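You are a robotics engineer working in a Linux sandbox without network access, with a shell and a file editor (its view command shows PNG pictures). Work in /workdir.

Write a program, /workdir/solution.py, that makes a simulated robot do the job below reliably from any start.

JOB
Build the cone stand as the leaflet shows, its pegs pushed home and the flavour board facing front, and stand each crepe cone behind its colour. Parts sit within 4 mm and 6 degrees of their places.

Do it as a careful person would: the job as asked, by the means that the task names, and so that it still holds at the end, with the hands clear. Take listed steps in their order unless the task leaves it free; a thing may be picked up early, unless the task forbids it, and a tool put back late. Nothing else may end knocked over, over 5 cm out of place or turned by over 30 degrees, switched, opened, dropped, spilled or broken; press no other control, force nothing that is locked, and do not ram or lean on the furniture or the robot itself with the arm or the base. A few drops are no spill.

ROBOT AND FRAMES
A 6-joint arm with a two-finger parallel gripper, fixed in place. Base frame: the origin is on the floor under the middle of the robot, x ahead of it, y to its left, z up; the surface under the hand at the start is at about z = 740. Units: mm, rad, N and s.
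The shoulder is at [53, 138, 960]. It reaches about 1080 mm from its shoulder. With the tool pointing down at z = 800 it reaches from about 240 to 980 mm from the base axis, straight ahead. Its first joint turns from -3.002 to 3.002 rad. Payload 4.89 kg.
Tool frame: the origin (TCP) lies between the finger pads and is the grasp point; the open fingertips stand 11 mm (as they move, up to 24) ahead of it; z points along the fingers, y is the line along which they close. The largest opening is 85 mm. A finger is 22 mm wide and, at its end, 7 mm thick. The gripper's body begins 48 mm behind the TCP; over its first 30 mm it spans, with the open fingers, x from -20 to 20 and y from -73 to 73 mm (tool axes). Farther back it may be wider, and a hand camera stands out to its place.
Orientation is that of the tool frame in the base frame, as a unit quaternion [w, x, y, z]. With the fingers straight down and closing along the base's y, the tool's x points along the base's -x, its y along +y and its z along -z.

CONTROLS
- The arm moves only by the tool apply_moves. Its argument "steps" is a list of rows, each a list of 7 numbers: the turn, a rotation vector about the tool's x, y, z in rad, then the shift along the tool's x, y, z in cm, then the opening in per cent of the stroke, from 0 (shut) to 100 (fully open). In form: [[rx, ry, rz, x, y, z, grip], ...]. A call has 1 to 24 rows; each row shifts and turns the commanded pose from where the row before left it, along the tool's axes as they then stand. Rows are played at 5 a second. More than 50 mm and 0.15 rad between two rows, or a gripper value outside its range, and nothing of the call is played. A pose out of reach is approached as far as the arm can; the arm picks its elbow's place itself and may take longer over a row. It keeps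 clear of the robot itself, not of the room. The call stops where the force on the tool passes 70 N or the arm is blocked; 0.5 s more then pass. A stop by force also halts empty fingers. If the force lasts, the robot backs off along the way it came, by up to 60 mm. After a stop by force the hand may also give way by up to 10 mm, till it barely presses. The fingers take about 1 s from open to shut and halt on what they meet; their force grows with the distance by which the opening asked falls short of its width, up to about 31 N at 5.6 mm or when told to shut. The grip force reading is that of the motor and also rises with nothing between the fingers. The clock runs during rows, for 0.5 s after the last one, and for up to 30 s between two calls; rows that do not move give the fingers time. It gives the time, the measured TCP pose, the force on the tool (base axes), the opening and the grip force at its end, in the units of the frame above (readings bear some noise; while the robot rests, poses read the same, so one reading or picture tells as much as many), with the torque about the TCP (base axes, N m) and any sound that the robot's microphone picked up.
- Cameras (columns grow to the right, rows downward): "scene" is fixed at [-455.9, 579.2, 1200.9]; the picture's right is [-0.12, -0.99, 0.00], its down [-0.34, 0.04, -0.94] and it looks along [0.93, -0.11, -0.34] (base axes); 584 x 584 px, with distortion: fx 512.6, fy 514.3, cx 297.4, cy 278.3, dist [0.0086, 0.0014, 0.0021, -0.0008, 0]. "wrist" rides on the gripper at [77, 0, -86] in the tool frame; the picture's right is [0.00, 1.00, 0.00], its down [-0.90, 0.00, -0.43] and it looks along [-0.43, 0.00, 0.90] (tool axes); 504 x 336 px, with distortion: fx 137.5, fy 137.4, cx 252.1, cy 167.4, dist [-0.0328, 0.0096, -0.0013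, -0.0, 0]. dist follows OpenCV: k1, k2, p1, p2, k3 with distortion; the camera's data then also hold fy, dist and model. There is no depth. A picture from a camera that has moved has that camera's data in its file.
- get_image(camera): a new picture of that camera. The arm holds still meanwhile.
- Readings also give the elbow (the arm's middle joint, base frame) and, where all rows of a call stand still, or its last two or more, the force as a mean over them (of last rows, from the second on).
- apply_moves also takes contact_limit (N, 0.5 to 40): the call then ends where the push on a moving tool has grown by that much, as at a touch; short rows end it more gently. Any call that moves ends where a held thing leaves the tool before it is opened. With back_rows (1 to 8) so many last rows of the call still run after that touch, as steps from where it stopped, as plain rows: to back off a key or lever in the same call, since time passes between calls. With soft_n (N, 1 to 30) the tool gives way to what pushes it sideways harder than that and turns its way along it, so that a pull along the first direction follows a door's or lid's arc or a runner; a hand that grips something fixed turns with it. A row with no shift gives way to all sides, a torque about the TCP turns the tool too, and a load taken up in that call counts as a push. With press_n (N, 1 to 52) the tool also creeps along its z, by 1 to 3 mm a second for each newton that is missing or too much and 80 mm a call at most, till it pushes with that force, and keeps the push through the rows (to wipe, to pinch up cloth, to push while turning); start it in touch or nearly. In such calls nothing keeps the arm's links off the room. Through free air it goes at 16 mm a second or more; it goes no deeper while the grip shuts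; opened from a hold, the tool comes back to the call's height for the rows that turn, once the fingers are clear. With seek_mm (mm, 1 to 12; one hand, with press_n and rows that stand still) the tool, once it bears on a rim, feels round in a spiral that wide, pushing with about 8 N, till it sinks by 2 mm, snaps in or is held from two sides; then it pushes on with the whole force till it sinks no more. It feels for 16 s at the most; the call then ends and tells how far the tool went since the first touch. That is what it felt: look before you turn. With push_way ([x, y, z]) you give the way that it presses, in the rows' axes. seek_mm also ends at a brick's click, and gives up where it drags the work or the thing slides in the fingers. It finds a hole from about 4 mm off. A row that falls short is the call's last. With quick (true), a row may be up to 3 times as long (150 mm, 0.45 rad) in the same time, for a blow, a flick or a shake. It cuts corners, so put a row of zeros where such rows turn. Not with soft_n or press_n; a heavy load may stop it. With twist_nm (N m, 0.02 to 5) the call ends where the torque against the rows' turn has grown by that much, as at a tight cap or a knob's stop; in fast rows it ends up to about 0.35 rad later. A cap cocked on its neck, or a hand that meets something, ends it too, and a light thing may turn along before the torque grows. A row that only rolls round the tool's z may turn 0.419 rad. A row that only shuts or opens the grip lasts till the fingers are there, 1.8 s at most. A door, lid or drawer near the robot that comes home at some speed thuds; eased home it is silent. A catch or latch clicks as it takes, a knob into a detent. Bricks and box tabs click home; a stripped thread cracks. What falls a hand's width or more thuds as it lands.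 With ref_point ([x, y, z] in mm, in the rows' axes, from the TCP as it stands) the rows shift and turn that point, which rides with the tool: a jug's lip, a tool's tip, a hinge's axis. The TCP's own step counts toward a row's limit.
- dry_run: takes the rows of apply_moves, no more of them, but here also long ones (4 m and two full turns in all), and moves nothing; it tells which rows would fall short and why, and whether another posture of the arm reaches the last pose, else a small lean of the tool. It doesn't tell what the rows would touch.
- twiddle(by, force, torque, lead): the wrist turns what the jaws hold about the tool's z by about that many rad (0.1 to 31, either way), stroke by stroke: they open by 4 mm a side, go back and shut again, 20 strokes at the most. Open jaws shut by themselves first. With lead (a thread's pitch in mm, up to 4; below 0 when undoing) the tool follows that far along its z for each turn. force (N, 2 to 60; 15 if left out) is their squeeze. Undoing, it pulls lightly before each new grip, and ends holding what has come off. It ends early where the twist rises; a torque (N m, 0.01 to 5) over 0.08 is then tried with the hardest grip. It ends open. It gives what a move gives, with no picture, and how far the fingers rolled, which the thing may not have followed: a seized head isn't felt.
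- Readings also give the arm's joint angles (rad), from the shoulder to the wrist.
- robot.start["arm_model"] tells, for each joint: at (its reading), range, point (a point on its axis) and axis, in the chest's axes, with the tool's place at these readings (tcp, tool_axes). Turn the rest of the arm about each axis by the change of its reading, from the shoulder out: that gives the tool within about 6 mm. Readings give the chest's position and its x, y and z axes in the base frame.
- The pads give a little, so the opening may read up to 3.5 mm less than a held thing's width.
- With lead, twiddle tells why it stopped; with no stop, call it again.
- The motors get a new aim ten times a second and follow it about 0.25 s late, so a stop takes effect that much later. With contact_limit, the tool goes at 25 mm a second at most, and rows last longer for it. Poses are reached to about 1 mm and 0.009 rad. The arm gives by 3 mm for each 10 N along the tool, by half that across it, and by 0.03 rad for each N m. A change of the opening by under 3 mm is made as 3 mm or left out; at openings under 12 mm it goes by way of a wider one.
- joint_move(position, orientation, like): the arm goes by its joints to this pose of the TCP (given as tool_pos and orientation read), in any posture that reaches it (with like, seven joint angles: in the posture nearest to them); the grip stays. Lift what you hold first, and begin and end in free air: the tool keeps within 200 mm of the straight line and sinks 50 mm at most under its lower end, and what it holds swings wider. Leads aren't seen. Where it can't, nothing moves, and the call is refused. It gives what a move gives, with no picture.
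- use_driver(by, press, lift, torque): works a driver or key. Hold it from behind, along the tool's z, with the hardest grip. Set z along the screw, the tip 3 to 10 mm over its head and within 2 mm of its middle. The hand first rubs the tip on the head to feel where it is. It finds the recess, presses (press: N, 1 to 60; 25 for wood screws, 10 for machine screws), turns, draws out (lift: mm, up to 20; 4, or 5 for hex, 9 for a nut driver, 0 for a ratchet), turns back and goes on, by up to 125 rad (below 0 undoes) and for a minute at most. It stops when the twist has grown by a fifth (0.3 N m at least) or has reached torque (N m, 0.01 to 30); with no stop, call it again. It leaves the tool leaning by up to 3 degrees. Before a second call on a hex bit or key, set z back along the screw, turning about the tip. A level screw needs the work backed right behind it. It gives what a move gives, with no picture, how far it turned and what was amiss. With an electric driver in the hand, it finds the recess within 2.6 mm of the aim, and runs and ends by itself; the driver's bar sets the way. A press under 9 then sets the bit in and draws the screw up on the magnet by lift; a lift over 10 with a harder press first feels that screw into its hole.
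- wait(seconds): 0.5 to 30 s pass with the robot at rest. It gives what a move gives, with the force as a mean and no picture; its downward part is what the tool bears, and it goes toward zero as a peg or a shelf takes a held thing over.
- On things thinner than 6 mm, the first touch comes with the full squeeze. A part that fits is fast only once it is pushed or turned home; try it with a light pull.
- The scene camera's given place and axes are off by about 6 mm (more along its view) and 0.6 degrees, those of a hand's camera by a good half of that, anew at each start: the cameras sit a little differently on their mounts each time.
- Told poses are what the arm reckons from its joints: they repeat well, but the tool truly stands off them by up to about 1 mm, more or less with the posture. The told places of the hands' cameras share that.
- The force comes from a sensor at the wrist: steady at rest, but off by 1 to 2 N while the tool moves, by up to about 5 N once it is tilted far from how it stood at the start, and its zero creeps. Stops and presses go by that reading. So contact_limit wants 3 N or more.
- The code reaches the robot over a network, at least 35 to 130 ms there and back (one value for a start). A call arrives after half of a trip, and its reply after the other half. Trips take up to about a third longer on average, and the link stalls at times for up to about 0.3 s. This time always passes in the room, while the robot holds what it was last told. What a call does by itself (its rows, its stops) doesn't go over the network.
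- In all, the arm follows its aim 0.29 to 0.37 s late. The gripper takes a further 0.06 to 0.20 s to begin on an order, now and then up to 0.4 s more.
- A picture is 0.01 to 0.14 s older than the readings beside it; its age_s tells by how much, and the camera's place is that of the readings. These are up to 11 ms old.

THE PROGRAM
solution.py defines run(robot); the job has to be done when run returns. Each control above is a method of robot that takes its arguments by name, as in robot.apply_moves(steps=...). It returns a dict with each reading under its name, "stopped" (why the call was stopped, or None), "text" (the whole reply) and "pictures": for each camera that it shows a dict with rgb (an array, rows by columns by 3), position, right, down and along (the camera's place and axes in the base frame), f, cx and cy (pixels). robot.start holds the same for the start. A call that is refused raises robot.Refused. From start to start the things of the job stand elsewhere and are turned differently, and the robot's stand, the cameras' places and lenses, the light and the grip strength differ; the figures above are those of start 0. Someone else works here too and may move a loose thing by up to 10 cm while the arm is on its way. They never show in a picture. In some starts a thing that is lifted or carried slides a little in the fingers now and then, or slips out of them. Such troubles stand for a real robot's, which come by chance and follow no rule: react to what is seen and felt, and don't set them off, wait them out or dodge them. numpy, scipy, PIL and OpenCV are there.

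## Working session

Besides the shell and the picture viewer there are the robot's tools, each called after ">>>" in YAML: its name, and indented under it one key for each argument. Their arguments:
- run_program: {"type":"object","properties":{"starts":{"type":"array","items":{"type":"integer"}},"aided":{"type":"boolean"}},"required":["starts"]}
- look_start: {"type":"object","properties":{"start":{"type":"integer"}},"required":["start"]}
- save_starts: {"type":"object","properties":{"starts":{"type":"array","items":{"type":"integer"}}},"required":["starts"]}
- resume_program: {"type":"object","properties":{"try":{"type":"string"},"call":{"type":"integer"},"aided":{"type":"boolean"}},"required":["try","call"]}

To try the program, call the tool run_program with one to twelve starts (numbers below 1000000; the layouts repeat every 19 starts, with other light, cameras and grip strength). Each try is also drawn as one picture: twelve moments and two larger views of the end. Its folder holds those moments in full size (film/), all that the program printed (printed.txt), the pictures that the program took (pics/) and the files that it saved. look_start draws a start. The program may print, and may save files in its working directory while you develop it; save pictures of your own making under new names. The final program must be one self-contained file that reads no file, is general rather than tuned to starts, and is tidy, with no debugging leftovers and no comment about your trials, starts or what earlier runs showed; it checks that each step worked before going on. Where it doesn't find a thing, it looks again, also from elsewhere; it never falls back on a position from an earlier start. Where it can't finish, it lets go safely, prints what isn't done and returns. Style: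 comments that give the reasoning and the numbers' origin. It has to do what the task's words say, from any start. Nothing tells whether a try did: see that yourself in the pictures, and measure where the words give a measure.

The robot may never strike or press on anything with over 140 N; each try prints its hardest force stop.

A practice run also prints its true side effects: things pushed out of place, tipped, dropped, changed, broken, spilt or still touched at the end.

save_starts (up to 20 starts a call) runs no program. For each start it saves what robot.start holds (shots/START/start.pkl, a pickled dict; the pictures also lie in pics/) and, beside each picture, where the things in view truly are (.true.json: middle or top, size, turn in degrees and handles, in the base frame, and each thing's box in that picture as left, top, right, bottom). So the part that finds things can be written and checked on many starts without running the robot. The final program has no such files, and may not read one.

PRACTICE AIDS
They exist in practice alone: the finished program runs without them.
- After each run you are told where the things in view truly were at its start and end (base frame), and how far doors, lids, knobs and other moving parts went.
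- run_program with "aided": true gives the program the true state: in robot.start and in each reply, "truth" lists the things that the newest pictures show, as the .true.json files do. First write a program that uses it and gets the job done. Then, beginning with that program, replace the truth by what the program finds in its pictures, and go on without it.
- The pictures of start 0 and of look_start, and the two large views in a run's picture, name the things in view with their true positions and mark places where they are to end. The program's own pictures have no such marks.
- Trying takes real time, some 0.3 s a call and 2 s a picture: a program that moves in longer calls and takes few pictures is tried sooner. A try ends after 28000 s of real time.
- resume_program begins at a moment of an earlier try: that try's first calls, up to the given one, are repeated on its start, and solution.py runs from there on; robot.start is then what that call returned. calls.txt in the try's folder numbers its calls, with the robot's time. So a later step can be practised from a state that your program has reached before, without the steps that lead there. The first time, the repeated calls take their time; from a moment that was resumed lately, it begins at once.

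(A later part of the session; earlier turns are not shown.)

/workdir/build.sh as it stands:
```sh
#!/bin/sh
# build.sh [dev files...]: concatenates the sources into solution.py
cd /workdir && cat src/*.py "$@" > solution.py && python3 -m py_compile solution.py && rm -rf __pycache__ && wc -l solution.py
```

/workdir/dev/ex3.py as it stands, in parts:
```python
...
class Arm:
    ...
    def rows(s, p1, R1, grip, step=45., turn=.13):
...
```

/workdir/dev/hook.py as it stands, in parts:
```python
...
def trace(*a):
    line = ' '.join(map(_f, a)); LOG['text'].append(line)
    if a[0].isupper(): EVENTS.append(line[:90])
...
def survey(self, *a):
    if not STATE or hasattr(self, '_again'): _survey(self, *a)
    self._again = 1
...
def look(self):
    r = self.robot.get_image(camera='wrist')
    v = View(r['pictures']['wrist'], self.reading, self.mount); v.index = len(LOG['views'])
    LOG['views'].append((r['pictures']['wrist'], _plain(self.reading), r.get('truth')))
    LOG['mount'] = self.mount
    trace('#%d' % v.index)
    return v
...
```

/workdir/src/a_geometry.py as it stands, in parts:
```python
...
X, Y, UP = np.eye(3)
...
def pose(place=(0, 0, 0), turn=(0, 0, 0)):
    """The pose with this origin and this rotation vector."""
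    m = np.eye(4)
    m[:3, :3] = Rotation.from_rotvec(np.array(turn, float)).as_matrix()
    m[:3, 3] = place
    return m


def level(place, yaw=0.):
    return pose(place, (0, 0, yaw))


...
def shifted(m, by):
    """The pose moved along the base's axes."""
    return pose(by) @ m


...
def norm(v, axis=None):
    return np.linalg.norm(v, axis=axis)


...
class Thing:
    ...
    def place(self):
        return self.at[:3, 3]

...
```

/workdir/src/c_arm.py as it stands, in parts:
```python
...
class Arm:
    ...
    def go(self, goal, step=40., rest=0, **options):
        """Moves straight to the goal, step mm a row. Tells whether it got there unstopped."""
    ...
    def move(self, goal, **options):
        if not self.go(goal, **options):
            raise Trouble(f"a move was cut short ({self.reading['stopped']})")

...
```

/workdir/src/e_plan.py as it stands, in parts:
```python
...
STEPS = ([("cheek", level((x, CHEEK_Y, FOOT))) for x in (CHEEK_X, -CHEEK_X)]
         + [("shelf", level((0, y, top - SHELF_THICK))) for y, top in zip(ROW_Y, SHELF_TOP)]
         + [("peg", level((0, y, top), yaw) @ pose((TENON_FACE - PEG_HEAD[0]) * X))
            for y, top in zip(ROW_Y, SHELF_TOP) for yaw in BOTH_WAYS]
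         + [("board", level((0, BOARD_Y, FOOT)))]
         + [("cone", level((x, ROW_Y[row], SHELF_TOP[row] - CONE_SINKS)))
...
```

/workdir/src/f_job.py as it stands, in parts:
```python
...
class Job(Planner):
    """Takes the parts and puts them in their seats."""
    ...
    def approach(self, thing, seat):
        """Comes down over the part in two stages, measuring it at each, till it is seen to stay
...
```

>>> run_program:
  starts: [0,6]
  aided: true

```text
start 0: the program ran to its end; ended at 245 s after 172 calls; force stops 0; side effects: stand banana broken; stand chocolate broken; stand banana broken; stand chocolate broken; picture: runs/022_start0/film.png
truly, at the start (base frame, mm): stand plinth middle [595.0, 458.0, 753.0], turned 132.0 degrees; stand cheek middle [383.0, 641.0, 825.0], turned -38.0 degrees; stand cheek middle [427.0, 607.0, 825.0], turned -38.0 degrees; cone shelf middle [290.0, 471.0, 746.0], turned -49.0 degrees; locking peg middle [198.0, 717.0, 748.0], turned -76.0 degrees; locking peg middle [729.0, 14.0, 748.0], turned -155.0 degrees; red crepe cone middle [841.0, 290.0, 814.0], turned -45.0 degrees; yellow crepe cone middle [840.0, 184.0, 814.0], turned -45.0 degrees; brown crepe cone middle [735.0, 289.0, 814.0], turned -45.0 degrees; cone shelf middle [583.0, 216.0, 746.0], turned -30.0 degrees; locking peg middle [285.0, 656.0, 748.0], turned 143.0 degrees; locking peg middle [750.0, 83.0, 748.0], turned -59.0 degrees; red crepe cone middle [894.0, 238.0, 814.0], turned -45.0 degrees; yellow crepe cone middle [788.0, 236.0, 814.0], turned -45.0 degrees; brown crepe cone middle [789.0, 342.0, 814.0], turned -45.0 degrees; flavour board middle [342.0, 795.0, 773.0], turned 68.0 degrees
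truly, at the end (base frame, mm): stand plinth middle [595.0, 458.0, 753.0], turned 132.0 degrees; stand cheek middle [383.0, 641.0, 825.0], turned -38.0 degrees; stand cheek middle [427.0, 607.0, 825.0], turned -38.0 degrees; cone shelf middle [290.0, 471.0, 746.0], turned -49.0 degrees; locking peg middle [198.0, 717.0, 748.0], turned -76.0 degrees; locking peg middle [729.0, 14.0, 748.0], turned -155.0 degrees; red crepe cone middle [843.0, 290.0, 814.0], turned -45.0 degrees; yellow crepe cone middle [842.0, 184.0, 813.0], turned -45.0 degrees; brown crepe cone middle [737.0, 288.0, 813.0], turned -45.0 degrees; cone shelf middle [583.0, 216.0, 746.0], turned -30.0 degrees; locking peg middle [285.0, 656.0, 748.0], turned 143.0 degrees; locking peg middle [750.0, 83.0, 748.0], turned -59.0 degrees; red crepe cone middle [896.0, 238.0, 814.0], turned -45.0 degrees; yellow crepe cone middle [790.0, 236.0, 813.0], turned -45.0 degrees; brown crepe cone middle [791.0, 342.0, 813.0], turned -45.0 degrees; flavour board middle [342.0, 795.0, 773.0], turned 68.0 degrees
Not in place: cheek, cheek, shelf, shelf, peg, peg, peg, peg, board, cone, cone, cone, cone, cone, cone.
built 0 cpu 27

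start 6: the program ran to its end; ended at 262 s after 180 calls; force stops 0; side effects: stand strawberry broken; stand chocolate broken; stand strawberry broken; stand banana broken; stand chocolate broken; picture: runs/022_start6/film.png
truly, at the start (base frame, mm): stand plinth middle [468.0, 443.0, 753.0], turned -32.0 degrees; stand cheek middle [219.0, 607.0, 825.0], turned -42.0 degrees; stand cheek middle [261.0, 570.0, 825.0], turned -42.0 degrees; cone shelf middle [211.0, 420.0, 746.0], turned -43.0 degrees; locking peg middle [9.0, 591.0, 748.0], turned -36.0 degrees; locking peg middle [576.0, 170.0, 748.0], turned 114.0 degrees; red crepe cone middle [737.0, 280.0, 814.0], turned -45.0 degrees; yellow crepe cone middle [735.0, 174.0, 814.0], turned -45.0 degrees; brown crepe cone middle [631.0, 279.0, 814.0], turned -45.0 degrees; cone shelf middle [448.0, 188.0, 746.0], turned -49.0 degrees; locking peg middle [119.0, 605.0, 748.0], turned -139.0 degrees; locking peg middle [644.0, 102.0, 748.0], turned -70.0 degrees; red crepe cone middle [789.0, 227.0, 814.0], turned -45.0 degrees; yellow crepe cone middle [683.0, 227.0, 814.0], turned -45.0 degrees; brown crepe cone middle [685.0, 333.0, 814.0], turned -45.0 degrees; flavour board middle [244.0, 767.0, 773.0], turned 50.0 degrees
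truly, at the end (base frame, mm): stand plinth middle [468.0, 443.0, 753.0], turned -32.0 degrees; stand cheek middle [219.0, 607.0, 825.0], turned -42.0 degrees; stand cheek middle [261.0, 570.0, 825.0], turned -42.0 degrees; cone shelf middle [211.0, 420.0, 746.0], turned -43.0 degrees; locking peg middle [9.0, 591.0, 748.0], turned -36.0 degrees; locking peg middle [576.0, 170.0, 748.0], turned 114.0 degrees; red crepe cone middle [738.0, 287.0, 813.0], turned -46.0 degrees; yellow crepe cone middle [735.0, 181.0, 814.0], turned -46.0 degrees; brown crepe cone middle [632.0, 288.0, 812.0], turned -47.0 degrees; cone shelf middle [448.0, 188.0, 746.0], turned -49.0 degrees; locking peg middle [119.0, 605.0, 748.0], turned -139.0 degrees; locking peg middle [644.0, 102.0, 748.0], turned -70.0 degrees; red crepe cone middle [789.0, 234.0, 813.0], turned -46.0 degrees; yellow crepe cone middle [683.0, 234.0, 812.0], turned -46.0 degrees; brown crepe cone middle [687.0, 340.0, 812.0], turned -46.0 degrees; flavour board middle [244.0, 767.0, 773.0], turned 50.0 degrees
Not in place: cheek, cheek, shelf, shelf, peg, peg, peg, peg, board, cone, cone, cone, cone, cone, cone.
built 0 cpu 26
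```

```bash
cd /workdir && grep -hE "^cone|crash|Error" runs/022_start*/trace.txt | cut -c1-330
```

```text
cone 1 50.8/0.0/+0.2!~
cone 5 49.1/3.5/+2.5 49.1/3.1/-2.2 49.1/3.1/+2.7 49.6/3.1/-2.5 44.9/16.1/+2.4!
cone 1 45.2/18.9/-2.7!
cone 1 45.2/19.8/+2.4!
cone 14 49.1/2.3/-2.1 49.1/3.2/+2.9 49.1/2.9/-2.4 49.1/3.0/+2.6 49.1/3.2/-2.3 49.6/3.1/+2.8 | 49.1/2.4/-0.7 49.1/2.8/-1.0 49.1/2.8/+0.3 49.1/3.0/-0.0 49.1/2.6/+1.8 49.1/3.4/+0.1 49.1/3.0/-0.3 49.1/3.2/+0.1
cone 14 49.1/2.7/+1.0 49.1/3.7/-2.5 49.1/3.0/+2.5 49.1/2.3/-2.6 49.1/3.3/+2.1 49.1/2.5/-2.2 | 49.1/3.0/+1.9 49.1/2.6/+1.2 49.1/3.4/+1.5 49.1/2.9/+0.1 49.1/3.1/+0.1 49.1/2.9/+0.3 49.1/3.5/+0.1 49.1/2.4/+0.4
cone 1 48.0/0.2/-0.2!~
cone 14 49.3/2.9/+1.5 49.3/3.3/-2.9 49.3/4.0/+2.5 49.3/3.7/-3.1 49.3/3.6/+2.6 49.3/2.8/-2.8 | 49.3/4.3/+1.1 49.3/3.9/+1.7 49.3/3.9/+0.4 49.3/3.8/+0.2 49.3/3.8/-0.2 49.3/3.6/-0.4 49.3/3.1/-1.4 48.4/0.1/+0.1!~
cone 14 49.5/3.0/-3.1 49.3/3.1/+2.5 49.5/3.3/-2.6 49.3/3.3/+2.7 49.3/3.1/-2.9 49.5/3.8/+2.7 | 49.3/3.0/-1.1 49.3/2.9/+0.0 49.3/3.1/-1.3 49.3/3.7/-0.7 49.3/3.1/+0.1 49.3/3.9/-0.4 49.3/2.9/+0.1 49.3/3.4/-1.1
cone 8 48.8/3.4/+1.9 49.3/3.6/-2.5 48.8/3.2/+2.2 49.3/4.3/-1.5 49.3/3.4/+2.0 48.8/3.4/-2.7 | 48.8/2.8/+2.5 46.0/26.0/-0.6!
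cone 1 48.4/0.0/+0.1!~
cone 1 48.0/0.1/-0.2!~
```

```bash
cd /workdir && cat > dev/ex6.py <<'EOF'

def build(self):
    self.survey(); arm = self.arm
    cones = sorted([t for t in self.loose if t.name == 'cone'], key=lambda t: norm(t.place[:2]))
    def raw(rows, **k):
        t = arm.reading['time_s']
        r = arm.reading = arm.robot.apply_moves(steps=[[0, 0, 0, 0, 0, dz / 10, o / .85] for dz, o in rows], **k); arm.opening = rows[-1][1]
        bad = bool(r['stopped'] or r['gripper_force'] > 10 or r['width'] < arm.opening - 1.2 or (r['gripper_force'] < .5 and arm.opening < 49))
        return bad, '%.1f/%.1f' % (r['width'], r['gripper_force']) + '!' * bad
    for k, thing in enumerate(cones):
        grip, back = self.approach(thing, STEPS[9][1]); tool = thing.at @ grip.tool
        arm.move(tool, step=8); out = []
        V = ['dir', 'wait', 'away', 'turn']; V = V[k % 4:] + V[:k % 4]
        for i, v in enumerate(['first'] + V * 4):
            arm.aim = arm.at
            if v == 'first': raw([(0, 56)]); raw([(0, 61)])
            if v == 'dir': raw([(0, 66)]); raw([(0, 61)])
            if v == 'wait': arm.robot.wait(seconds=12)
            if v == 'away': arm.move(shifted(tool, 110 * UP), step=20); arm.move(tool, step=10)
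            if v == 'turn': tool = tool @ level(0, .3 * (1 if k < 5 else (-1) ** (i // 4))); arm.move(tool)
            bad, s = raw([(0, 48)]); out.append(v + ':' + s if bad else v[0] + s[5:])
            if bad: break
            if raw([(0, 61)])[0]: out.append('OPEN'); break
        trace('cone', len(out), *out); raw([(0, 66)]); arm.aim = arm.at; arm.move(shifted(tool, 60 * UP), step=15)
Job.build = build
EOF
./build.sh dev/hook.py dev/ex6.py
```

```text
2184 solution.py
```

>>> run_program:
  starts: [0,6]
  aided: true

```text
start 0: the program ran to its end; ended at 243 s after 120 calls; force stops 0; side effects: stand strawberry broken; stand banana broken; stand chocolate broken; stand banana broken; stand chocolate broken; picture: runs/023_start0/film.png
truly, at the start (base frame, mm): stand plinth middle [595.0, 458.0, 753.0], turned 132.0 degrees; stand cheek middle [383.0, 641.0, 825.0], turned -38.0 degrees; stand cheek middle [427.0, 607.0, 825.0], turned -38.0 degrees; cone shelf middle [290.0, 471.0, 746.0], turned -49.0 degrees; locking peg middle [198.0, 717.0, 748.0], turned -76.0 degrees; locking peg middle [729.0, 14.0, 748.0], turned -155.0 degrees; red crepe cone middle [841.0, 290.0, 814.0], turned -45.0 degrees; yellow crepe cone middle [840.0, 184.0, 814.0], turned -45.0 degrees; brown crepe cone middle [735.0, 289.0, 814.0], turned -45.0 degrees; cone shelf middle [583.0, 216.0, 746.0], turned -30.0 degrees; locking peg middle [285.0, 656.0, 748.0], turned 143.0 degrees; locking peg middle [750.0, 83.0, 748.0], turned -59.0 degrees; red crepe cone middle [894.0, 238.0, 814.0], turned -45.0 degrees; yellow crepe cone middle [788.0, 236.0, 814.0], turned -45.0 degrees; brown crepe cone middle [789.0, 342.0, 814.0], turned -45.0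 degrees; flavour board middle [342.0, 795.0, 773.0], turned 68.0 degrees
truly, at the end (base frame, mm): stand plinth middle [595.0, 458.0, 753.0], turned 132.0 degrees; stand cheek middle [383.0, 641.0, 825.0], turned -38.0 degrees; stand cheek middle [427.0, 607.0, 825.0], turned -38.0 degrees; cone shelf middle [290.0, 471.0, 746.0], turned -49.0 degrees; locking peg middle [198.0, 717.0, 748.0], turned -76.0 degrees; locking peg middle [729.0, 14.0, 748.0], turned -155.0 degrees; red crepe cone middle [843.0, 289.0, 813.0], turned -45.0 degrees; yellow crepe cone middle [842.0, 183.0, 813.0], turned -46.0 degrees; brown crepe cone middle [737.0, 287.0, 813.0], turned -45.0 degrees; cone shelf middle [583.0, 216.0, 746.0], turned -30.0 degrees; locking peg middle [285.0, 656.0, 748.0], turned 143.0 degrees; locking peg middle [750.0, 83.0, 748.0], turned -59.0 degrees; red crepe cone middle [895.0, 237.0, 814.0], turned -45.0 degrees; yellow crepe cone middle [789.0, 235.0, 814.0], turned -47.0 degrees; brown crepe cone middle [790.0, 341.0, 813.0], turned -45.0 degrees; flavour board middle [342.0, 795.0, 773.0], turned 68.0 degrees
Not in place: cheek, cheek, shelf, shelf, peg, peg, peg, peg, board, cone, cone, cone, cone, cone, cone.
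built 0 cpu 41

start 6: the program ran to its end; ended at 791 s after 371 calls; force stops 0; side effects: stand chocolate broken; picture: runs/023_start6/film.png
truly, at the start (base frame, mm): stand plinth middle [468.0, 443.0, 753.0], turned -32.0 degrees; stand cheek middle [219.0, 607.0, 825.0], turned -42.0 degrees; stand cheek middle [261.0, 570.0, 825.0], turned -42.0 degrees; cone shelf middle [211.0, 420.0, 746.0], turned -43.0 degrees; locking peg middle [9.0, 591.0, 748.0], turned -36.0 degrees; locking peg middle [576.0, 170.0, 748.0], turned 114.0 degrees; red crepe cone middle [737.0, 280.0, 814.0], turned -45.0 degrees; yellow crepe cone middle [735.0, 174.0, 814.0], turned -45.0 degrees; brown crepe cone middle [631.0, 279.0, 814.0], turned -45.0 degrees; cone shelf middle [448.0, 188.0, 746.0], turned -49.0 degrees; locking peg middle [119.0, 605.0, 748.0], turned -139.0 degrees; locking peg middle [644.0, 102.0, 748.0], turned -70.0 degrees; red crepe cone middle [789.0, 227.0, 814.0], turned -45.0 degrees; yellow crepe cone middle [683.0, 227.0, 814.0], turned -45.0 degrees; brown crepe cone middle [685.0, 333.0, 814.0], turned -45.0 degrees; flavour board middle [244.0, 767.0, 773.0], turned 50.0 degrees
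truly, at the end (base frame, mm): stand plinth middle [468.0, 443.0, 753.0], turned -32.0 degrees; stand cheek middle [219.0, 607.0, 825.0], turned -42.0 degrees; stand cheek middle [261.0, 570.0, 825.0], turned -42.0 degrees; cone shelf middle [211.0, 420.0, 746.0], turned -43.0 degrees; locking peg middle [9.0, 591.0, 748.0], turned -36.0 degrees; locking peg middle [576.0, 170.0, 748.0], turned 114.0 degrees; red crepe cone middle [736.0, 282.0, 814.0], turned -45.0 degrees; yellow crepe cone middle [734.0, 176.0, 814.0], turned -45.0 degrees; brown crepe cone middle [630.0, 282.0, 812.0], turned -47.0 degrees; cone shelf middle [448.0, 188.0, 746.0], turned -49.0 degrees; locking peg middle [119.0, 605.0, 748.0], turned -139.0 degrees; locking peg middle [644.0, 102.0, 748.0], turned -70.0 degrees; red crepe cone middle [788.0, 230.0, 814.0], turned -46.0 degrees; yellow crepe cone middle [682.0, 229.0, 814.0], turned -45.0 degrees; brown crepe cone middle [684.0, 335.0, 814.0], turned -45.0 degrees; flavour board middle [244.0, 767.0, 773.0], turned 50.0 degrees
Not in place: cheek, cheek, shelf, shelf, peg, peg, peg, peg, board, cone, cone, cone, cone, cone, cone.
built 0 cpu 43
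```

```bash
cd /workdir && grep -hE "^cone|crash|Error" runs/023_start*/trace.txt | cut -c1-330
```

```text
cone 1 first:47.9/0.0!
cone 6 f3.0 w2.8 a2.7 t3.8 d5.8 wait:48.5/0.0!
cone 1 first:50.8/1.2!
cone 1 first:48.5/0.0!
cone 1 first:51.7/0.9!
cone 6 f2.7 w2.7 a3.7 t3.6 d3.1 wait:49.1/1.3!
cone 1 first:48.0/0.1!
cone 17 f3.1 w3.7 a4.0 t4.4 d4.2 w3.7 a3.7 t3.4 d3.5 w3.2 a3.2 t4.1 d3.6 w3.3 a3.1 t3.5 d4.1
cone 17 f3.1 a3.2 t3.9 d3.2 w3.8 a3.1 t3.9 d3.8 w3.1 a3.8 t3.8 d3.7 w4.1 a3.5 t3.6 d3.5 w3.4
cone 17 f3.1 t3.3 d3.5 w3.4 a3.4 t3.6 d3.8 w3.4 a3.7 t3.3 d3.1 w3.7 a3.4 t3.8 d3.6 w3.4 a3.4
cone 17 f3.1 d3.7 w3.1 a3.7 t3.6 d3.6 w3.8 a3.8 t3.9 d4.2 w4.0 a3.2 t3.1 d4.3 w3.5 a4.0 t4.2
cone 17 f3.1 w3.6 a3.5 t4.0 d3.4 w3.5 a3.0 t3.4 d3.8 w3.6 a3.4 t3.4 d4.3 w3.8 a4.1 t3.6 d3.8
```

```bash
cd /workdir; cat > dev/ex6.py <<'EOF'

def build(self):
    import os
    self.survey(); arm = self.arm
    cones = sorted([t for t in self.loose if t.name == 'cone'], key=lambda t: norm(t.place[:2]))
    def raw(rows, **k):
        t = arm.reading['time_s']
        r = arm.reading = arm.robot.apply_moves(steps=[[0, 0, 0, 0, 0, dz / 10, o / .85] for dz, o in rows], **k); arm.opening = rows[-1][1]
        return '%.1f/%.1f' % (r['width'], r['gripper_force']) + '!' * bool(r['stopped']) + '(%.1fs)' % (r['time_s'] - t)
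    names = ['plain', 'rise', 'back', 'twiddle', 'deep', 'rise2']; s = os.urandom(1)[0]
    for k, thing in enumerate(cones):
        grip, back = self.approach(thing, STEPS[9][1]); tool = thing.at @ grip.tool
        arm.move(tool, step=8); out = []; v = names[(k + s) % 6]; up = 0
        if v == 'plain': out.append(raw([(0, 48)]))
        if v == 'deep': arm.move(tool @ pose(8 * UP)); out.append(raw([(0, 48)]))
        if v == 'rise': out.append(raw([(-2, 48)] * 12))
        if v == 'rise2': out.append(raw([(0, 48)] * 2 + [(-8, 48)] * 5))
        if v == 'back': out.append(raw([(0, 45)] * 2 + [(0, 48.2)] * 2))
        if v == 'twiddle':
            r = arm.reading = arm.robot.twiddle(by=-.5, force=3, lead=-1); trace('tw', r['text'][-330:].replace('\n', ' | ')); out.append('%.1f/%.1f' % (r['width'], r['gripper_force']))
        for i in range(3):
            r = arm.reading = arm.robot.wait(seconds=.5); out.append('%.1f/%.1f' % (r['width'], r['gripper_force']))
        arm.look(); arm.aim = arm.at
        if 'rise' in v: arm.go(tool, step=8, contact_limit=3)
        trace('cone', k, v, *out); raw([(0, 66)]); arm.aim = arm.at; arm.move(shifted(tool, 60 * UP), step=15)
Job.build = build
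EOF
./build.sh dev/hook.py dev/ex6.py
```

```text
2185 solution.py
```

>>> run_program:
  starts: [0,19,6]
  aided: true

```text
start 0: the program ran to its end; ended at 175 s after 100 calls; force stops 0; side effects: stand strawberry broken; stand chocolate broken; stand strawberry broken; stand chocolate broken; picture: runs/024_start0/film.png
truly, at the start (base frame, mm): stand plinth middle [595.0, 458.0, 753.0], turned 132.0 degrees; stand cheek middle [383.0, 641.0, 825.0], turned -38.0 degrees; stand cheek middle [427.0, 607.0, 825.0], turned -38.0 degrees; cone shelf middle [290.0, 471.0, 746.0], turned -49.0 degrees; locking peg middle [198.0, 717.0, 748.0], turned -76.0 degrees; locking peg middle [729.0, 14.0, 748.0], turned -155.0 degrees; red crepe cone middle [841.0, 290.0, 814.0], turned -45.0 degrees; yellow crepe cone middle [840.0, 184.0, 814.0], turned -45.0 degrees; brown crepe cone middle [735.0, 289.0, 814.0], turned -45.0 degrees; cone shelf middle [583.0, 216.0, 746.0], turned -30.0 degrees; locking peg middle [285.0, 656.0, 748.0], turned 143.0 degrees; locking peg middle [750.0, 83.0, 748.0], turned -59.0 degrees; red crepe cone middle [894.0, 238.0, 814.0], turned -45.0 degrees; yellow crepe cone middle [788.0, 236.0, 814.0], turned -45.0 degrees; brown crepe cone middle [789.0, 342.0, 814.0], turned -45.0 degrees; flavour board middle [342.0, 795.0, 773.0], turned 68.0 degrees
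truly, at the end (base frame, mm): stand plinth middle [595.0, 458.0, 753.0], turned 132.0 degrees; stand cheek middle [383.0, 641.0, 825.0], turned -38.0 degrees; stand cheek middle [427.0, 607.0, 825.0], turned -38.0 degrees; cone shelf middle [290.0, 471.0, 746.0], turned -49.0 degrees; locking peg middle [198.0, 717.0, 748.0], turned -76.0 degrees; locking peg middle [729.0, 14.0, 748.0], turned -155.0 degrees; red crepe cone middle [842.0, 290.0, 812.0], turned -45.0 degrees; yellow crepe cone middle [841.0, 184.0, 813.0], turned -45.0 degrees; brown crepe cone middle [736.0, 288.0, 813.0], turned -45.0 degrees; cone shelf middle [583.0, 216.0, 746.0], turned -30.0 degrees; locking peg middle [285.0, 656.0, 748.0], turned 143.0 degrees; locking peg middle [750.0, 83.0, 748.0], turned -59.0 degrees; red crepe cone middle [895.0, 237.0, 812.0], turned -46.0 degrees; yellow crepe cone middle [788.0, 236.0, 814.0], turned -45.0 degrees; brown crepe cone middle [790.0, 341.0, 813.0], turned -16.0 degrees; flavour board middle [342.0, 795.0, 773.0], turned 68.0 degrees
Not in place: cheek, cheek, shelf, shelf, peg, peg, peg, peg, board, cone, cone, cone, cone, cone, cone.
built 0 cpu 44

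start 19: the program ran to its end; ended at 179 s after 101 calls; force stops 0; side effects: stand strawberry broken; stand chocolate broken; picture: runs/024_start19/film.png
truly, at the start (base frame, mm): stand plinth middle [595.0, 458.0, 753.0], turned 132.0 degrees; stand cheek middle [383.0, 641.0, 825.0], turned -38.0 degrees; stand cheek middle [427.0, 607.0, 825.0], turned -38.0 degrees; cone shelf middle [290.0, 471.0, 746.0], turned -49.0 degrees; locking peg middle [198.0, 717.0, 748.0], turned -76.0 degrees; locking peg middle [729.0, 13.0, 748.0], turned -155.0 degrees; red crepe cone middle [841.0, 290.0, 814.0], turned -45.0 degrees; yellow crepe cone middle [840.0, 184.0, 814.0], turned -45.0 degrees; brown crepe cone middle [735.0, 289.0, 814.0], turned -45.0 degrees; cone shelf middle [583.0, 216.0, 746.0], turned -30.0 degrees; locking peg middle [285.0, 656.0, 748.0], turned 143.0 degrees; locking peg middle [750.0, 82.0, 748.0], turned -59.0 degrees; red crepe cone middle [894.0, 238.0, 814.0], turned -45.0 degrees; yellow crepe cone middle [788.0, 236.0, 814.0], turned -45.0 degrees; brown crepe cone middle [789.0, 342.0, 814.0], turned -45.0 degrees; flavour board middle [342.0, 795.0, 773.0], turned 68.0 degrees
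truly, at the end (base frame, mm): stand plinth middle [595.0, 458.0, 753.0], turned 132.0 degrees; stand cheek middle [383.0, 641.0, 825.0], turned -38.0 degrees; stand cheek middle [427.0, 607.0, 825.0], turned -38.0 degrees; cone shelf middle [290.0, 471.0, 746.0], turned -49.0 degrees; locking peg middle [198.0, 717.0, 748.0], turned -76.0 degrees; locking peg middle [729.0, 13.0, 748.0], turned -155.0 degrees; red crepe cone middle [842.0, 290.0, 813.0], turned -45.0 degrees; yellow crepe cone middle [841.0, 184.0, 814.0], turned -45.0 degrees; brown crepe cone middle [736.0, 288.0, 814.0], turned -45.0 degrees; cone shelf middle [583.0, 216.0, 746.0], turned -30.0 degrees; locking peg middle [285.0, 656.0, 748.0], turned 143.0 degrees; locking peg middle [750.0, 82.0, 748.0], turned -59.0 degrees; red crepe cone middle [897.0, 239.0, 813.0], turned -17.0 degrees; yellow crepe cone middle [788.0, 236.0, 814.0], turned -45.0 degrees; brown crepe cone middle [789.0, 342.0, 812.0], turned -45.0 degrees; flavour board middle [342.0, 795.0, 773.0], turned 68.0 degrees
Not in place: cheek, cheek, shelf, shelf, peg, peg, peg, peg, board, cone, cone, cone, cone, cone, cone.
built 0 cpu 45

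start 6: the program ran to its end; ended at 170 s after 101 calls; force stops 0; side effects: stand banana broken; picture: runs/024_start6/film.png
truly, at the start (base frame, mm): stand plinth middle [468.0, 443.0, 753.0], turned -32.0 degrees; stand cheek middle [219.0, 607.0, 825.0], turned -42.0 degrees; stand cheek middle [261.0, 570.0, 825.0], turned -42.0 degrees; cone shelf middle [211.0, 420.0, 746.0], turned -43.0 degrees; locking peg middle [9.0, 591.0, 748.0], turned -36.0 degrees; locking peg middle [576.0, 170.0, 748.0], turned 114.0 degrees; red crepe cone middle [737.0, 280.0, 814.0], turned -45.0 degrees; yellow crepe cone middle [735.0, 174.0, 814.0], turned -45.0 degrees; brown crepe cone middle [631.0, 279.0, 814.0], turned -45.0 degrees; cone shelf middle [448.0, 188.0, 746.0], turned -49.0 degrees; locking peg middle [119.0, 605.0, 748.0], turned -139.0 degrees; locking peg middle [644.0, 102.0, 748.0], turned -70.0 degrees; red crepe cone middle [789.0, 227.0, 814.0], turned -45.0 degrees; yellow crepe cone middle [683.0, 227.0, 814.0], turned -45.0 degrees; brown crepe cone middle [685.0, 333.0, 814.0], turned -45.0 degrees; flavour board middle [244.0, 767.0, 773.0], turned 50.0 degrees
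truly, at the end (base frame, mm): stand plinth middle [468.0, 443.0, 753.0], turned -32.0 degrees; stand cheek middle [219.0, 607.0, 825.0], turned -42.0 degrees; stand cheek middle [261.0, 570.0, 825.0], turned -42.0 degrees; cone shelf middle [211.0, 420.0, 746.0], turned -43.0 degrees; locking peg middle [9.0, 591.0, 748.0], turned -36.0 degrees; locking peg middle [576.0, 170.0, 748.0], turned 114.0 degrees; red crepe cone middle [737.0, 282.0, 814.0], turned -45.0 degrees; yellow crepe cone middle [735.0, 176.0, 814.0], turned -45.0 degrees; brown crepe cone middle [631.0, 281.0, 814.0], turned -45.0 degrees; cone shelf middle [448.0, 188.0, 746.0], turned -49.0 degrees; locking peg middle [119.0, 605.0, 748.0], turned -139.0 degrees; locking peg middle [644.0, 102.0, 748.0], turned -70.0 degrees; red crepe cone middle [789.0, 229.0, 814.0], turned -46.0 degrees; yellow crepe cone middle [682.0, 230.0, 813.0], turned -20.0 degrees; brown crepe cone middle [685.0, 335.0, 814.0], turned -45.0 degrees; flavour board middle [244.0, 767.0, 773.0], turned 50.0 degrees
Not in place: cheek, cheek, shelf, shelf, peg, peg, peg, peg, board, cone, cone, cone, cone, cone, cone.
built 0 cpu 43
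```

```bash
cd /workdir && grep -hE "cone [0-9] [a-z]|^tw|crash|Error" runs/024_start*/trace.txt | cut -c1-400
```

```text
#13 cone 0 plain 50.8/0.0!(2.0s) 47.9/0.2 47.9/0.0 47.9/0.2
#16 cone 1 rise 49.1/3.4(3.1s) 49.1/3.0 49.1/3.1 49.1/3.2
#19 cone 2 back 48.8/0.1(2.6s) 48.8/0.1 48.8/0.0 48.8/0.1
tw .2, 0.2, -0.4] | mean force: [-0.22, 0.21, 0.07] | torque: [-0.03, -0.03, 0.02] | width: 43.2 | gripper_force: 0.0 | joint angles: [0.272, 0.866, 0.0, 1.026, 1.89, 1.569, -0.222] | elbow: [370.1, 93.0, 1236.2] | chest position: [-0.2, 0.0, 960.1] | chest axes: [[1.0, 0.0, 0.0], [0.0, 1.0, 0.0], [0.0, 0.0, 1.0]] | fingers rolled: -0.506 | strokes: 2
#22 cone 3 twiddle 43.2/0.0 43.2/0.1 43.2/0.1 43.2/0.1
#25 cone 4 deep 48.5/0.1!(1.8s) 48.5/0.1 48.5/0.0 48.5/0.0
#28 cone 5 rise2 47.9/0.0!(2.0s) 47.9/0.0 47.9/0.1 47.9/0.0
#13 cone 0 deep 49.1/2.6(1.3s) 49.1/2.5 49.1/2.6 49.1/2.5
#16 cone 1 rise2 49.1/3.9(2.3s) 49.1/3.5 49.1/3.8 49.1/3.6
#19 cone 2 plain 49.1/3.7(1.2s) 49.1/4.0 49.1/3.5 49.1/3.7
#22 cone 3 rise 49.7/0.0!(2.2s) 49.7/0.2 49.7/0.1 49.7/0.1
#25 cone 4 back 49.7/0.1(2.5s) 49.7/0.1 49.7/0.0 49.7/0.0
tw [0.8, 0.2, 0.8] | mean force: [0.57, 0.18, 1.05] | torque: [-0.02, 0.12, 0.04] | width: 35.6 | gripper_force: 0.0 | joint angles: [0.084, 1.021, 0.0, 0.738, 1.773, 1.442, 1.168] | elbow: [420.0, 37.0, 1182.0] | chest position: [-0.1, -0.1, 960.1] | chest axes: [[1.0, 0.0, 0.0], [0.0, 1.0, 0.0], [0.0, 0.0, 1.0]] | fingers rolled: -0.506 | strokes: 2
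#28 cone 5 twiddle 35.6/0.0 35.6/0.1 35.6/0.1 35.6/0.0
#13 cone 0 back 48.8/0.8(2.6s) 48.8/0.8 48.8/0.3 48.8/0.6
tw [0.0, -0.4, -0.2] | mean force: [0.02, -0.34, 0.3] | torque: [0.06, 0.0, 0.01] | width: 40.0 | gripper_force: 0.0 | joint angles: [0.148, 0.541, 0.0, 1.597, 2.138, 1.573, -0.398] | elbow: [276.1, 39.0, 1324.0] | chest position: [0.2, -0.1, 960.1] | chest axes: [[1.0, 0.0, 0.0], [0.0, 1.0, 0.0], [0.0, 0.0, 1.0]] | fingers rolled: -0.506 | strokes: 1
#16 cone 1 twiddle 40.0/0.0 40.0/0.1 40.0/0.0 40.0/0.0
#19 cone 2 deep 49.3/2.5(1.3s) 49.3/1.7 49.3/2.2 49.3/2.3
#22 cone 3 rise2 49.3/3.5(2.5s) 49.3/3.2 49.3/3.1 49.3/3.3
#25 cone 4 plain 49.3/4.4(1.3s) 49.3/3.3 49.3/3.7 49.3/3.7
#28 cone 5 rise 49.3/4.2(3.2s) 49.3/3.9 49.3/4.2 49.3/4.1
```

```bash
cd /workdir && ls && cat build.sh && wc -l src/*.py && ls dev runs | head -100
```

```text
build.sh
dev
old
pics
runs
shots
solution.py
src
start0
v
#!/bin/sh
# build.sh [dev files...]: concatenates the sources into solution.py
cd /workdir && cat src/*.py "$@" > solution.py && python3 -m py_compile solution.py && rm -rf __pycache__ && wc -l solution.py
   386 src/a_geometry.py
   490 src/b_vision.py
   160 src/c_arm.py
   385 src/d_scene.py
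   199 src/e_plan.py
   455 src/f_job.py
  2075 total
dev:
ba.py
base.py
ex1.py
ex2.py
ex3.py
ex4.py
ex5.py
ex6.py
hook.py
lib.py
m1.py
m2.py
m3.py
m4.py
m5.py
p.sh
rect.py
res.py
show.py
state.py
sub.py
t1.py
t2.py
t3.py
t4.py
t5.py
t6.py
t7.py
t8.py
t9.py
zoom.py

runs:
002_start1
003_start0
004_start0
005_start0
006_start0
006_start1
006_start2
006_start3
006_start4
006_start5
006_start6
006_start7
006_start8
006_start9
007_start4
008_start4
009_start4
010_start4
011_start4
012_start4
013_start1
013_start5
013_start6
013_start8
014_start6
014_start8
015_start6
015_start8
016_start6
016_start8
017_start0
017_start1
017_start3
017_start4
017_start5
018_start0
019_start0
019_start6
020_start0
020_start6
020_start8
021_start0
021_start6
021_start8
022_start0
022_start6
023_start0
023_start6
024_start0
024_start19
024_start6
```

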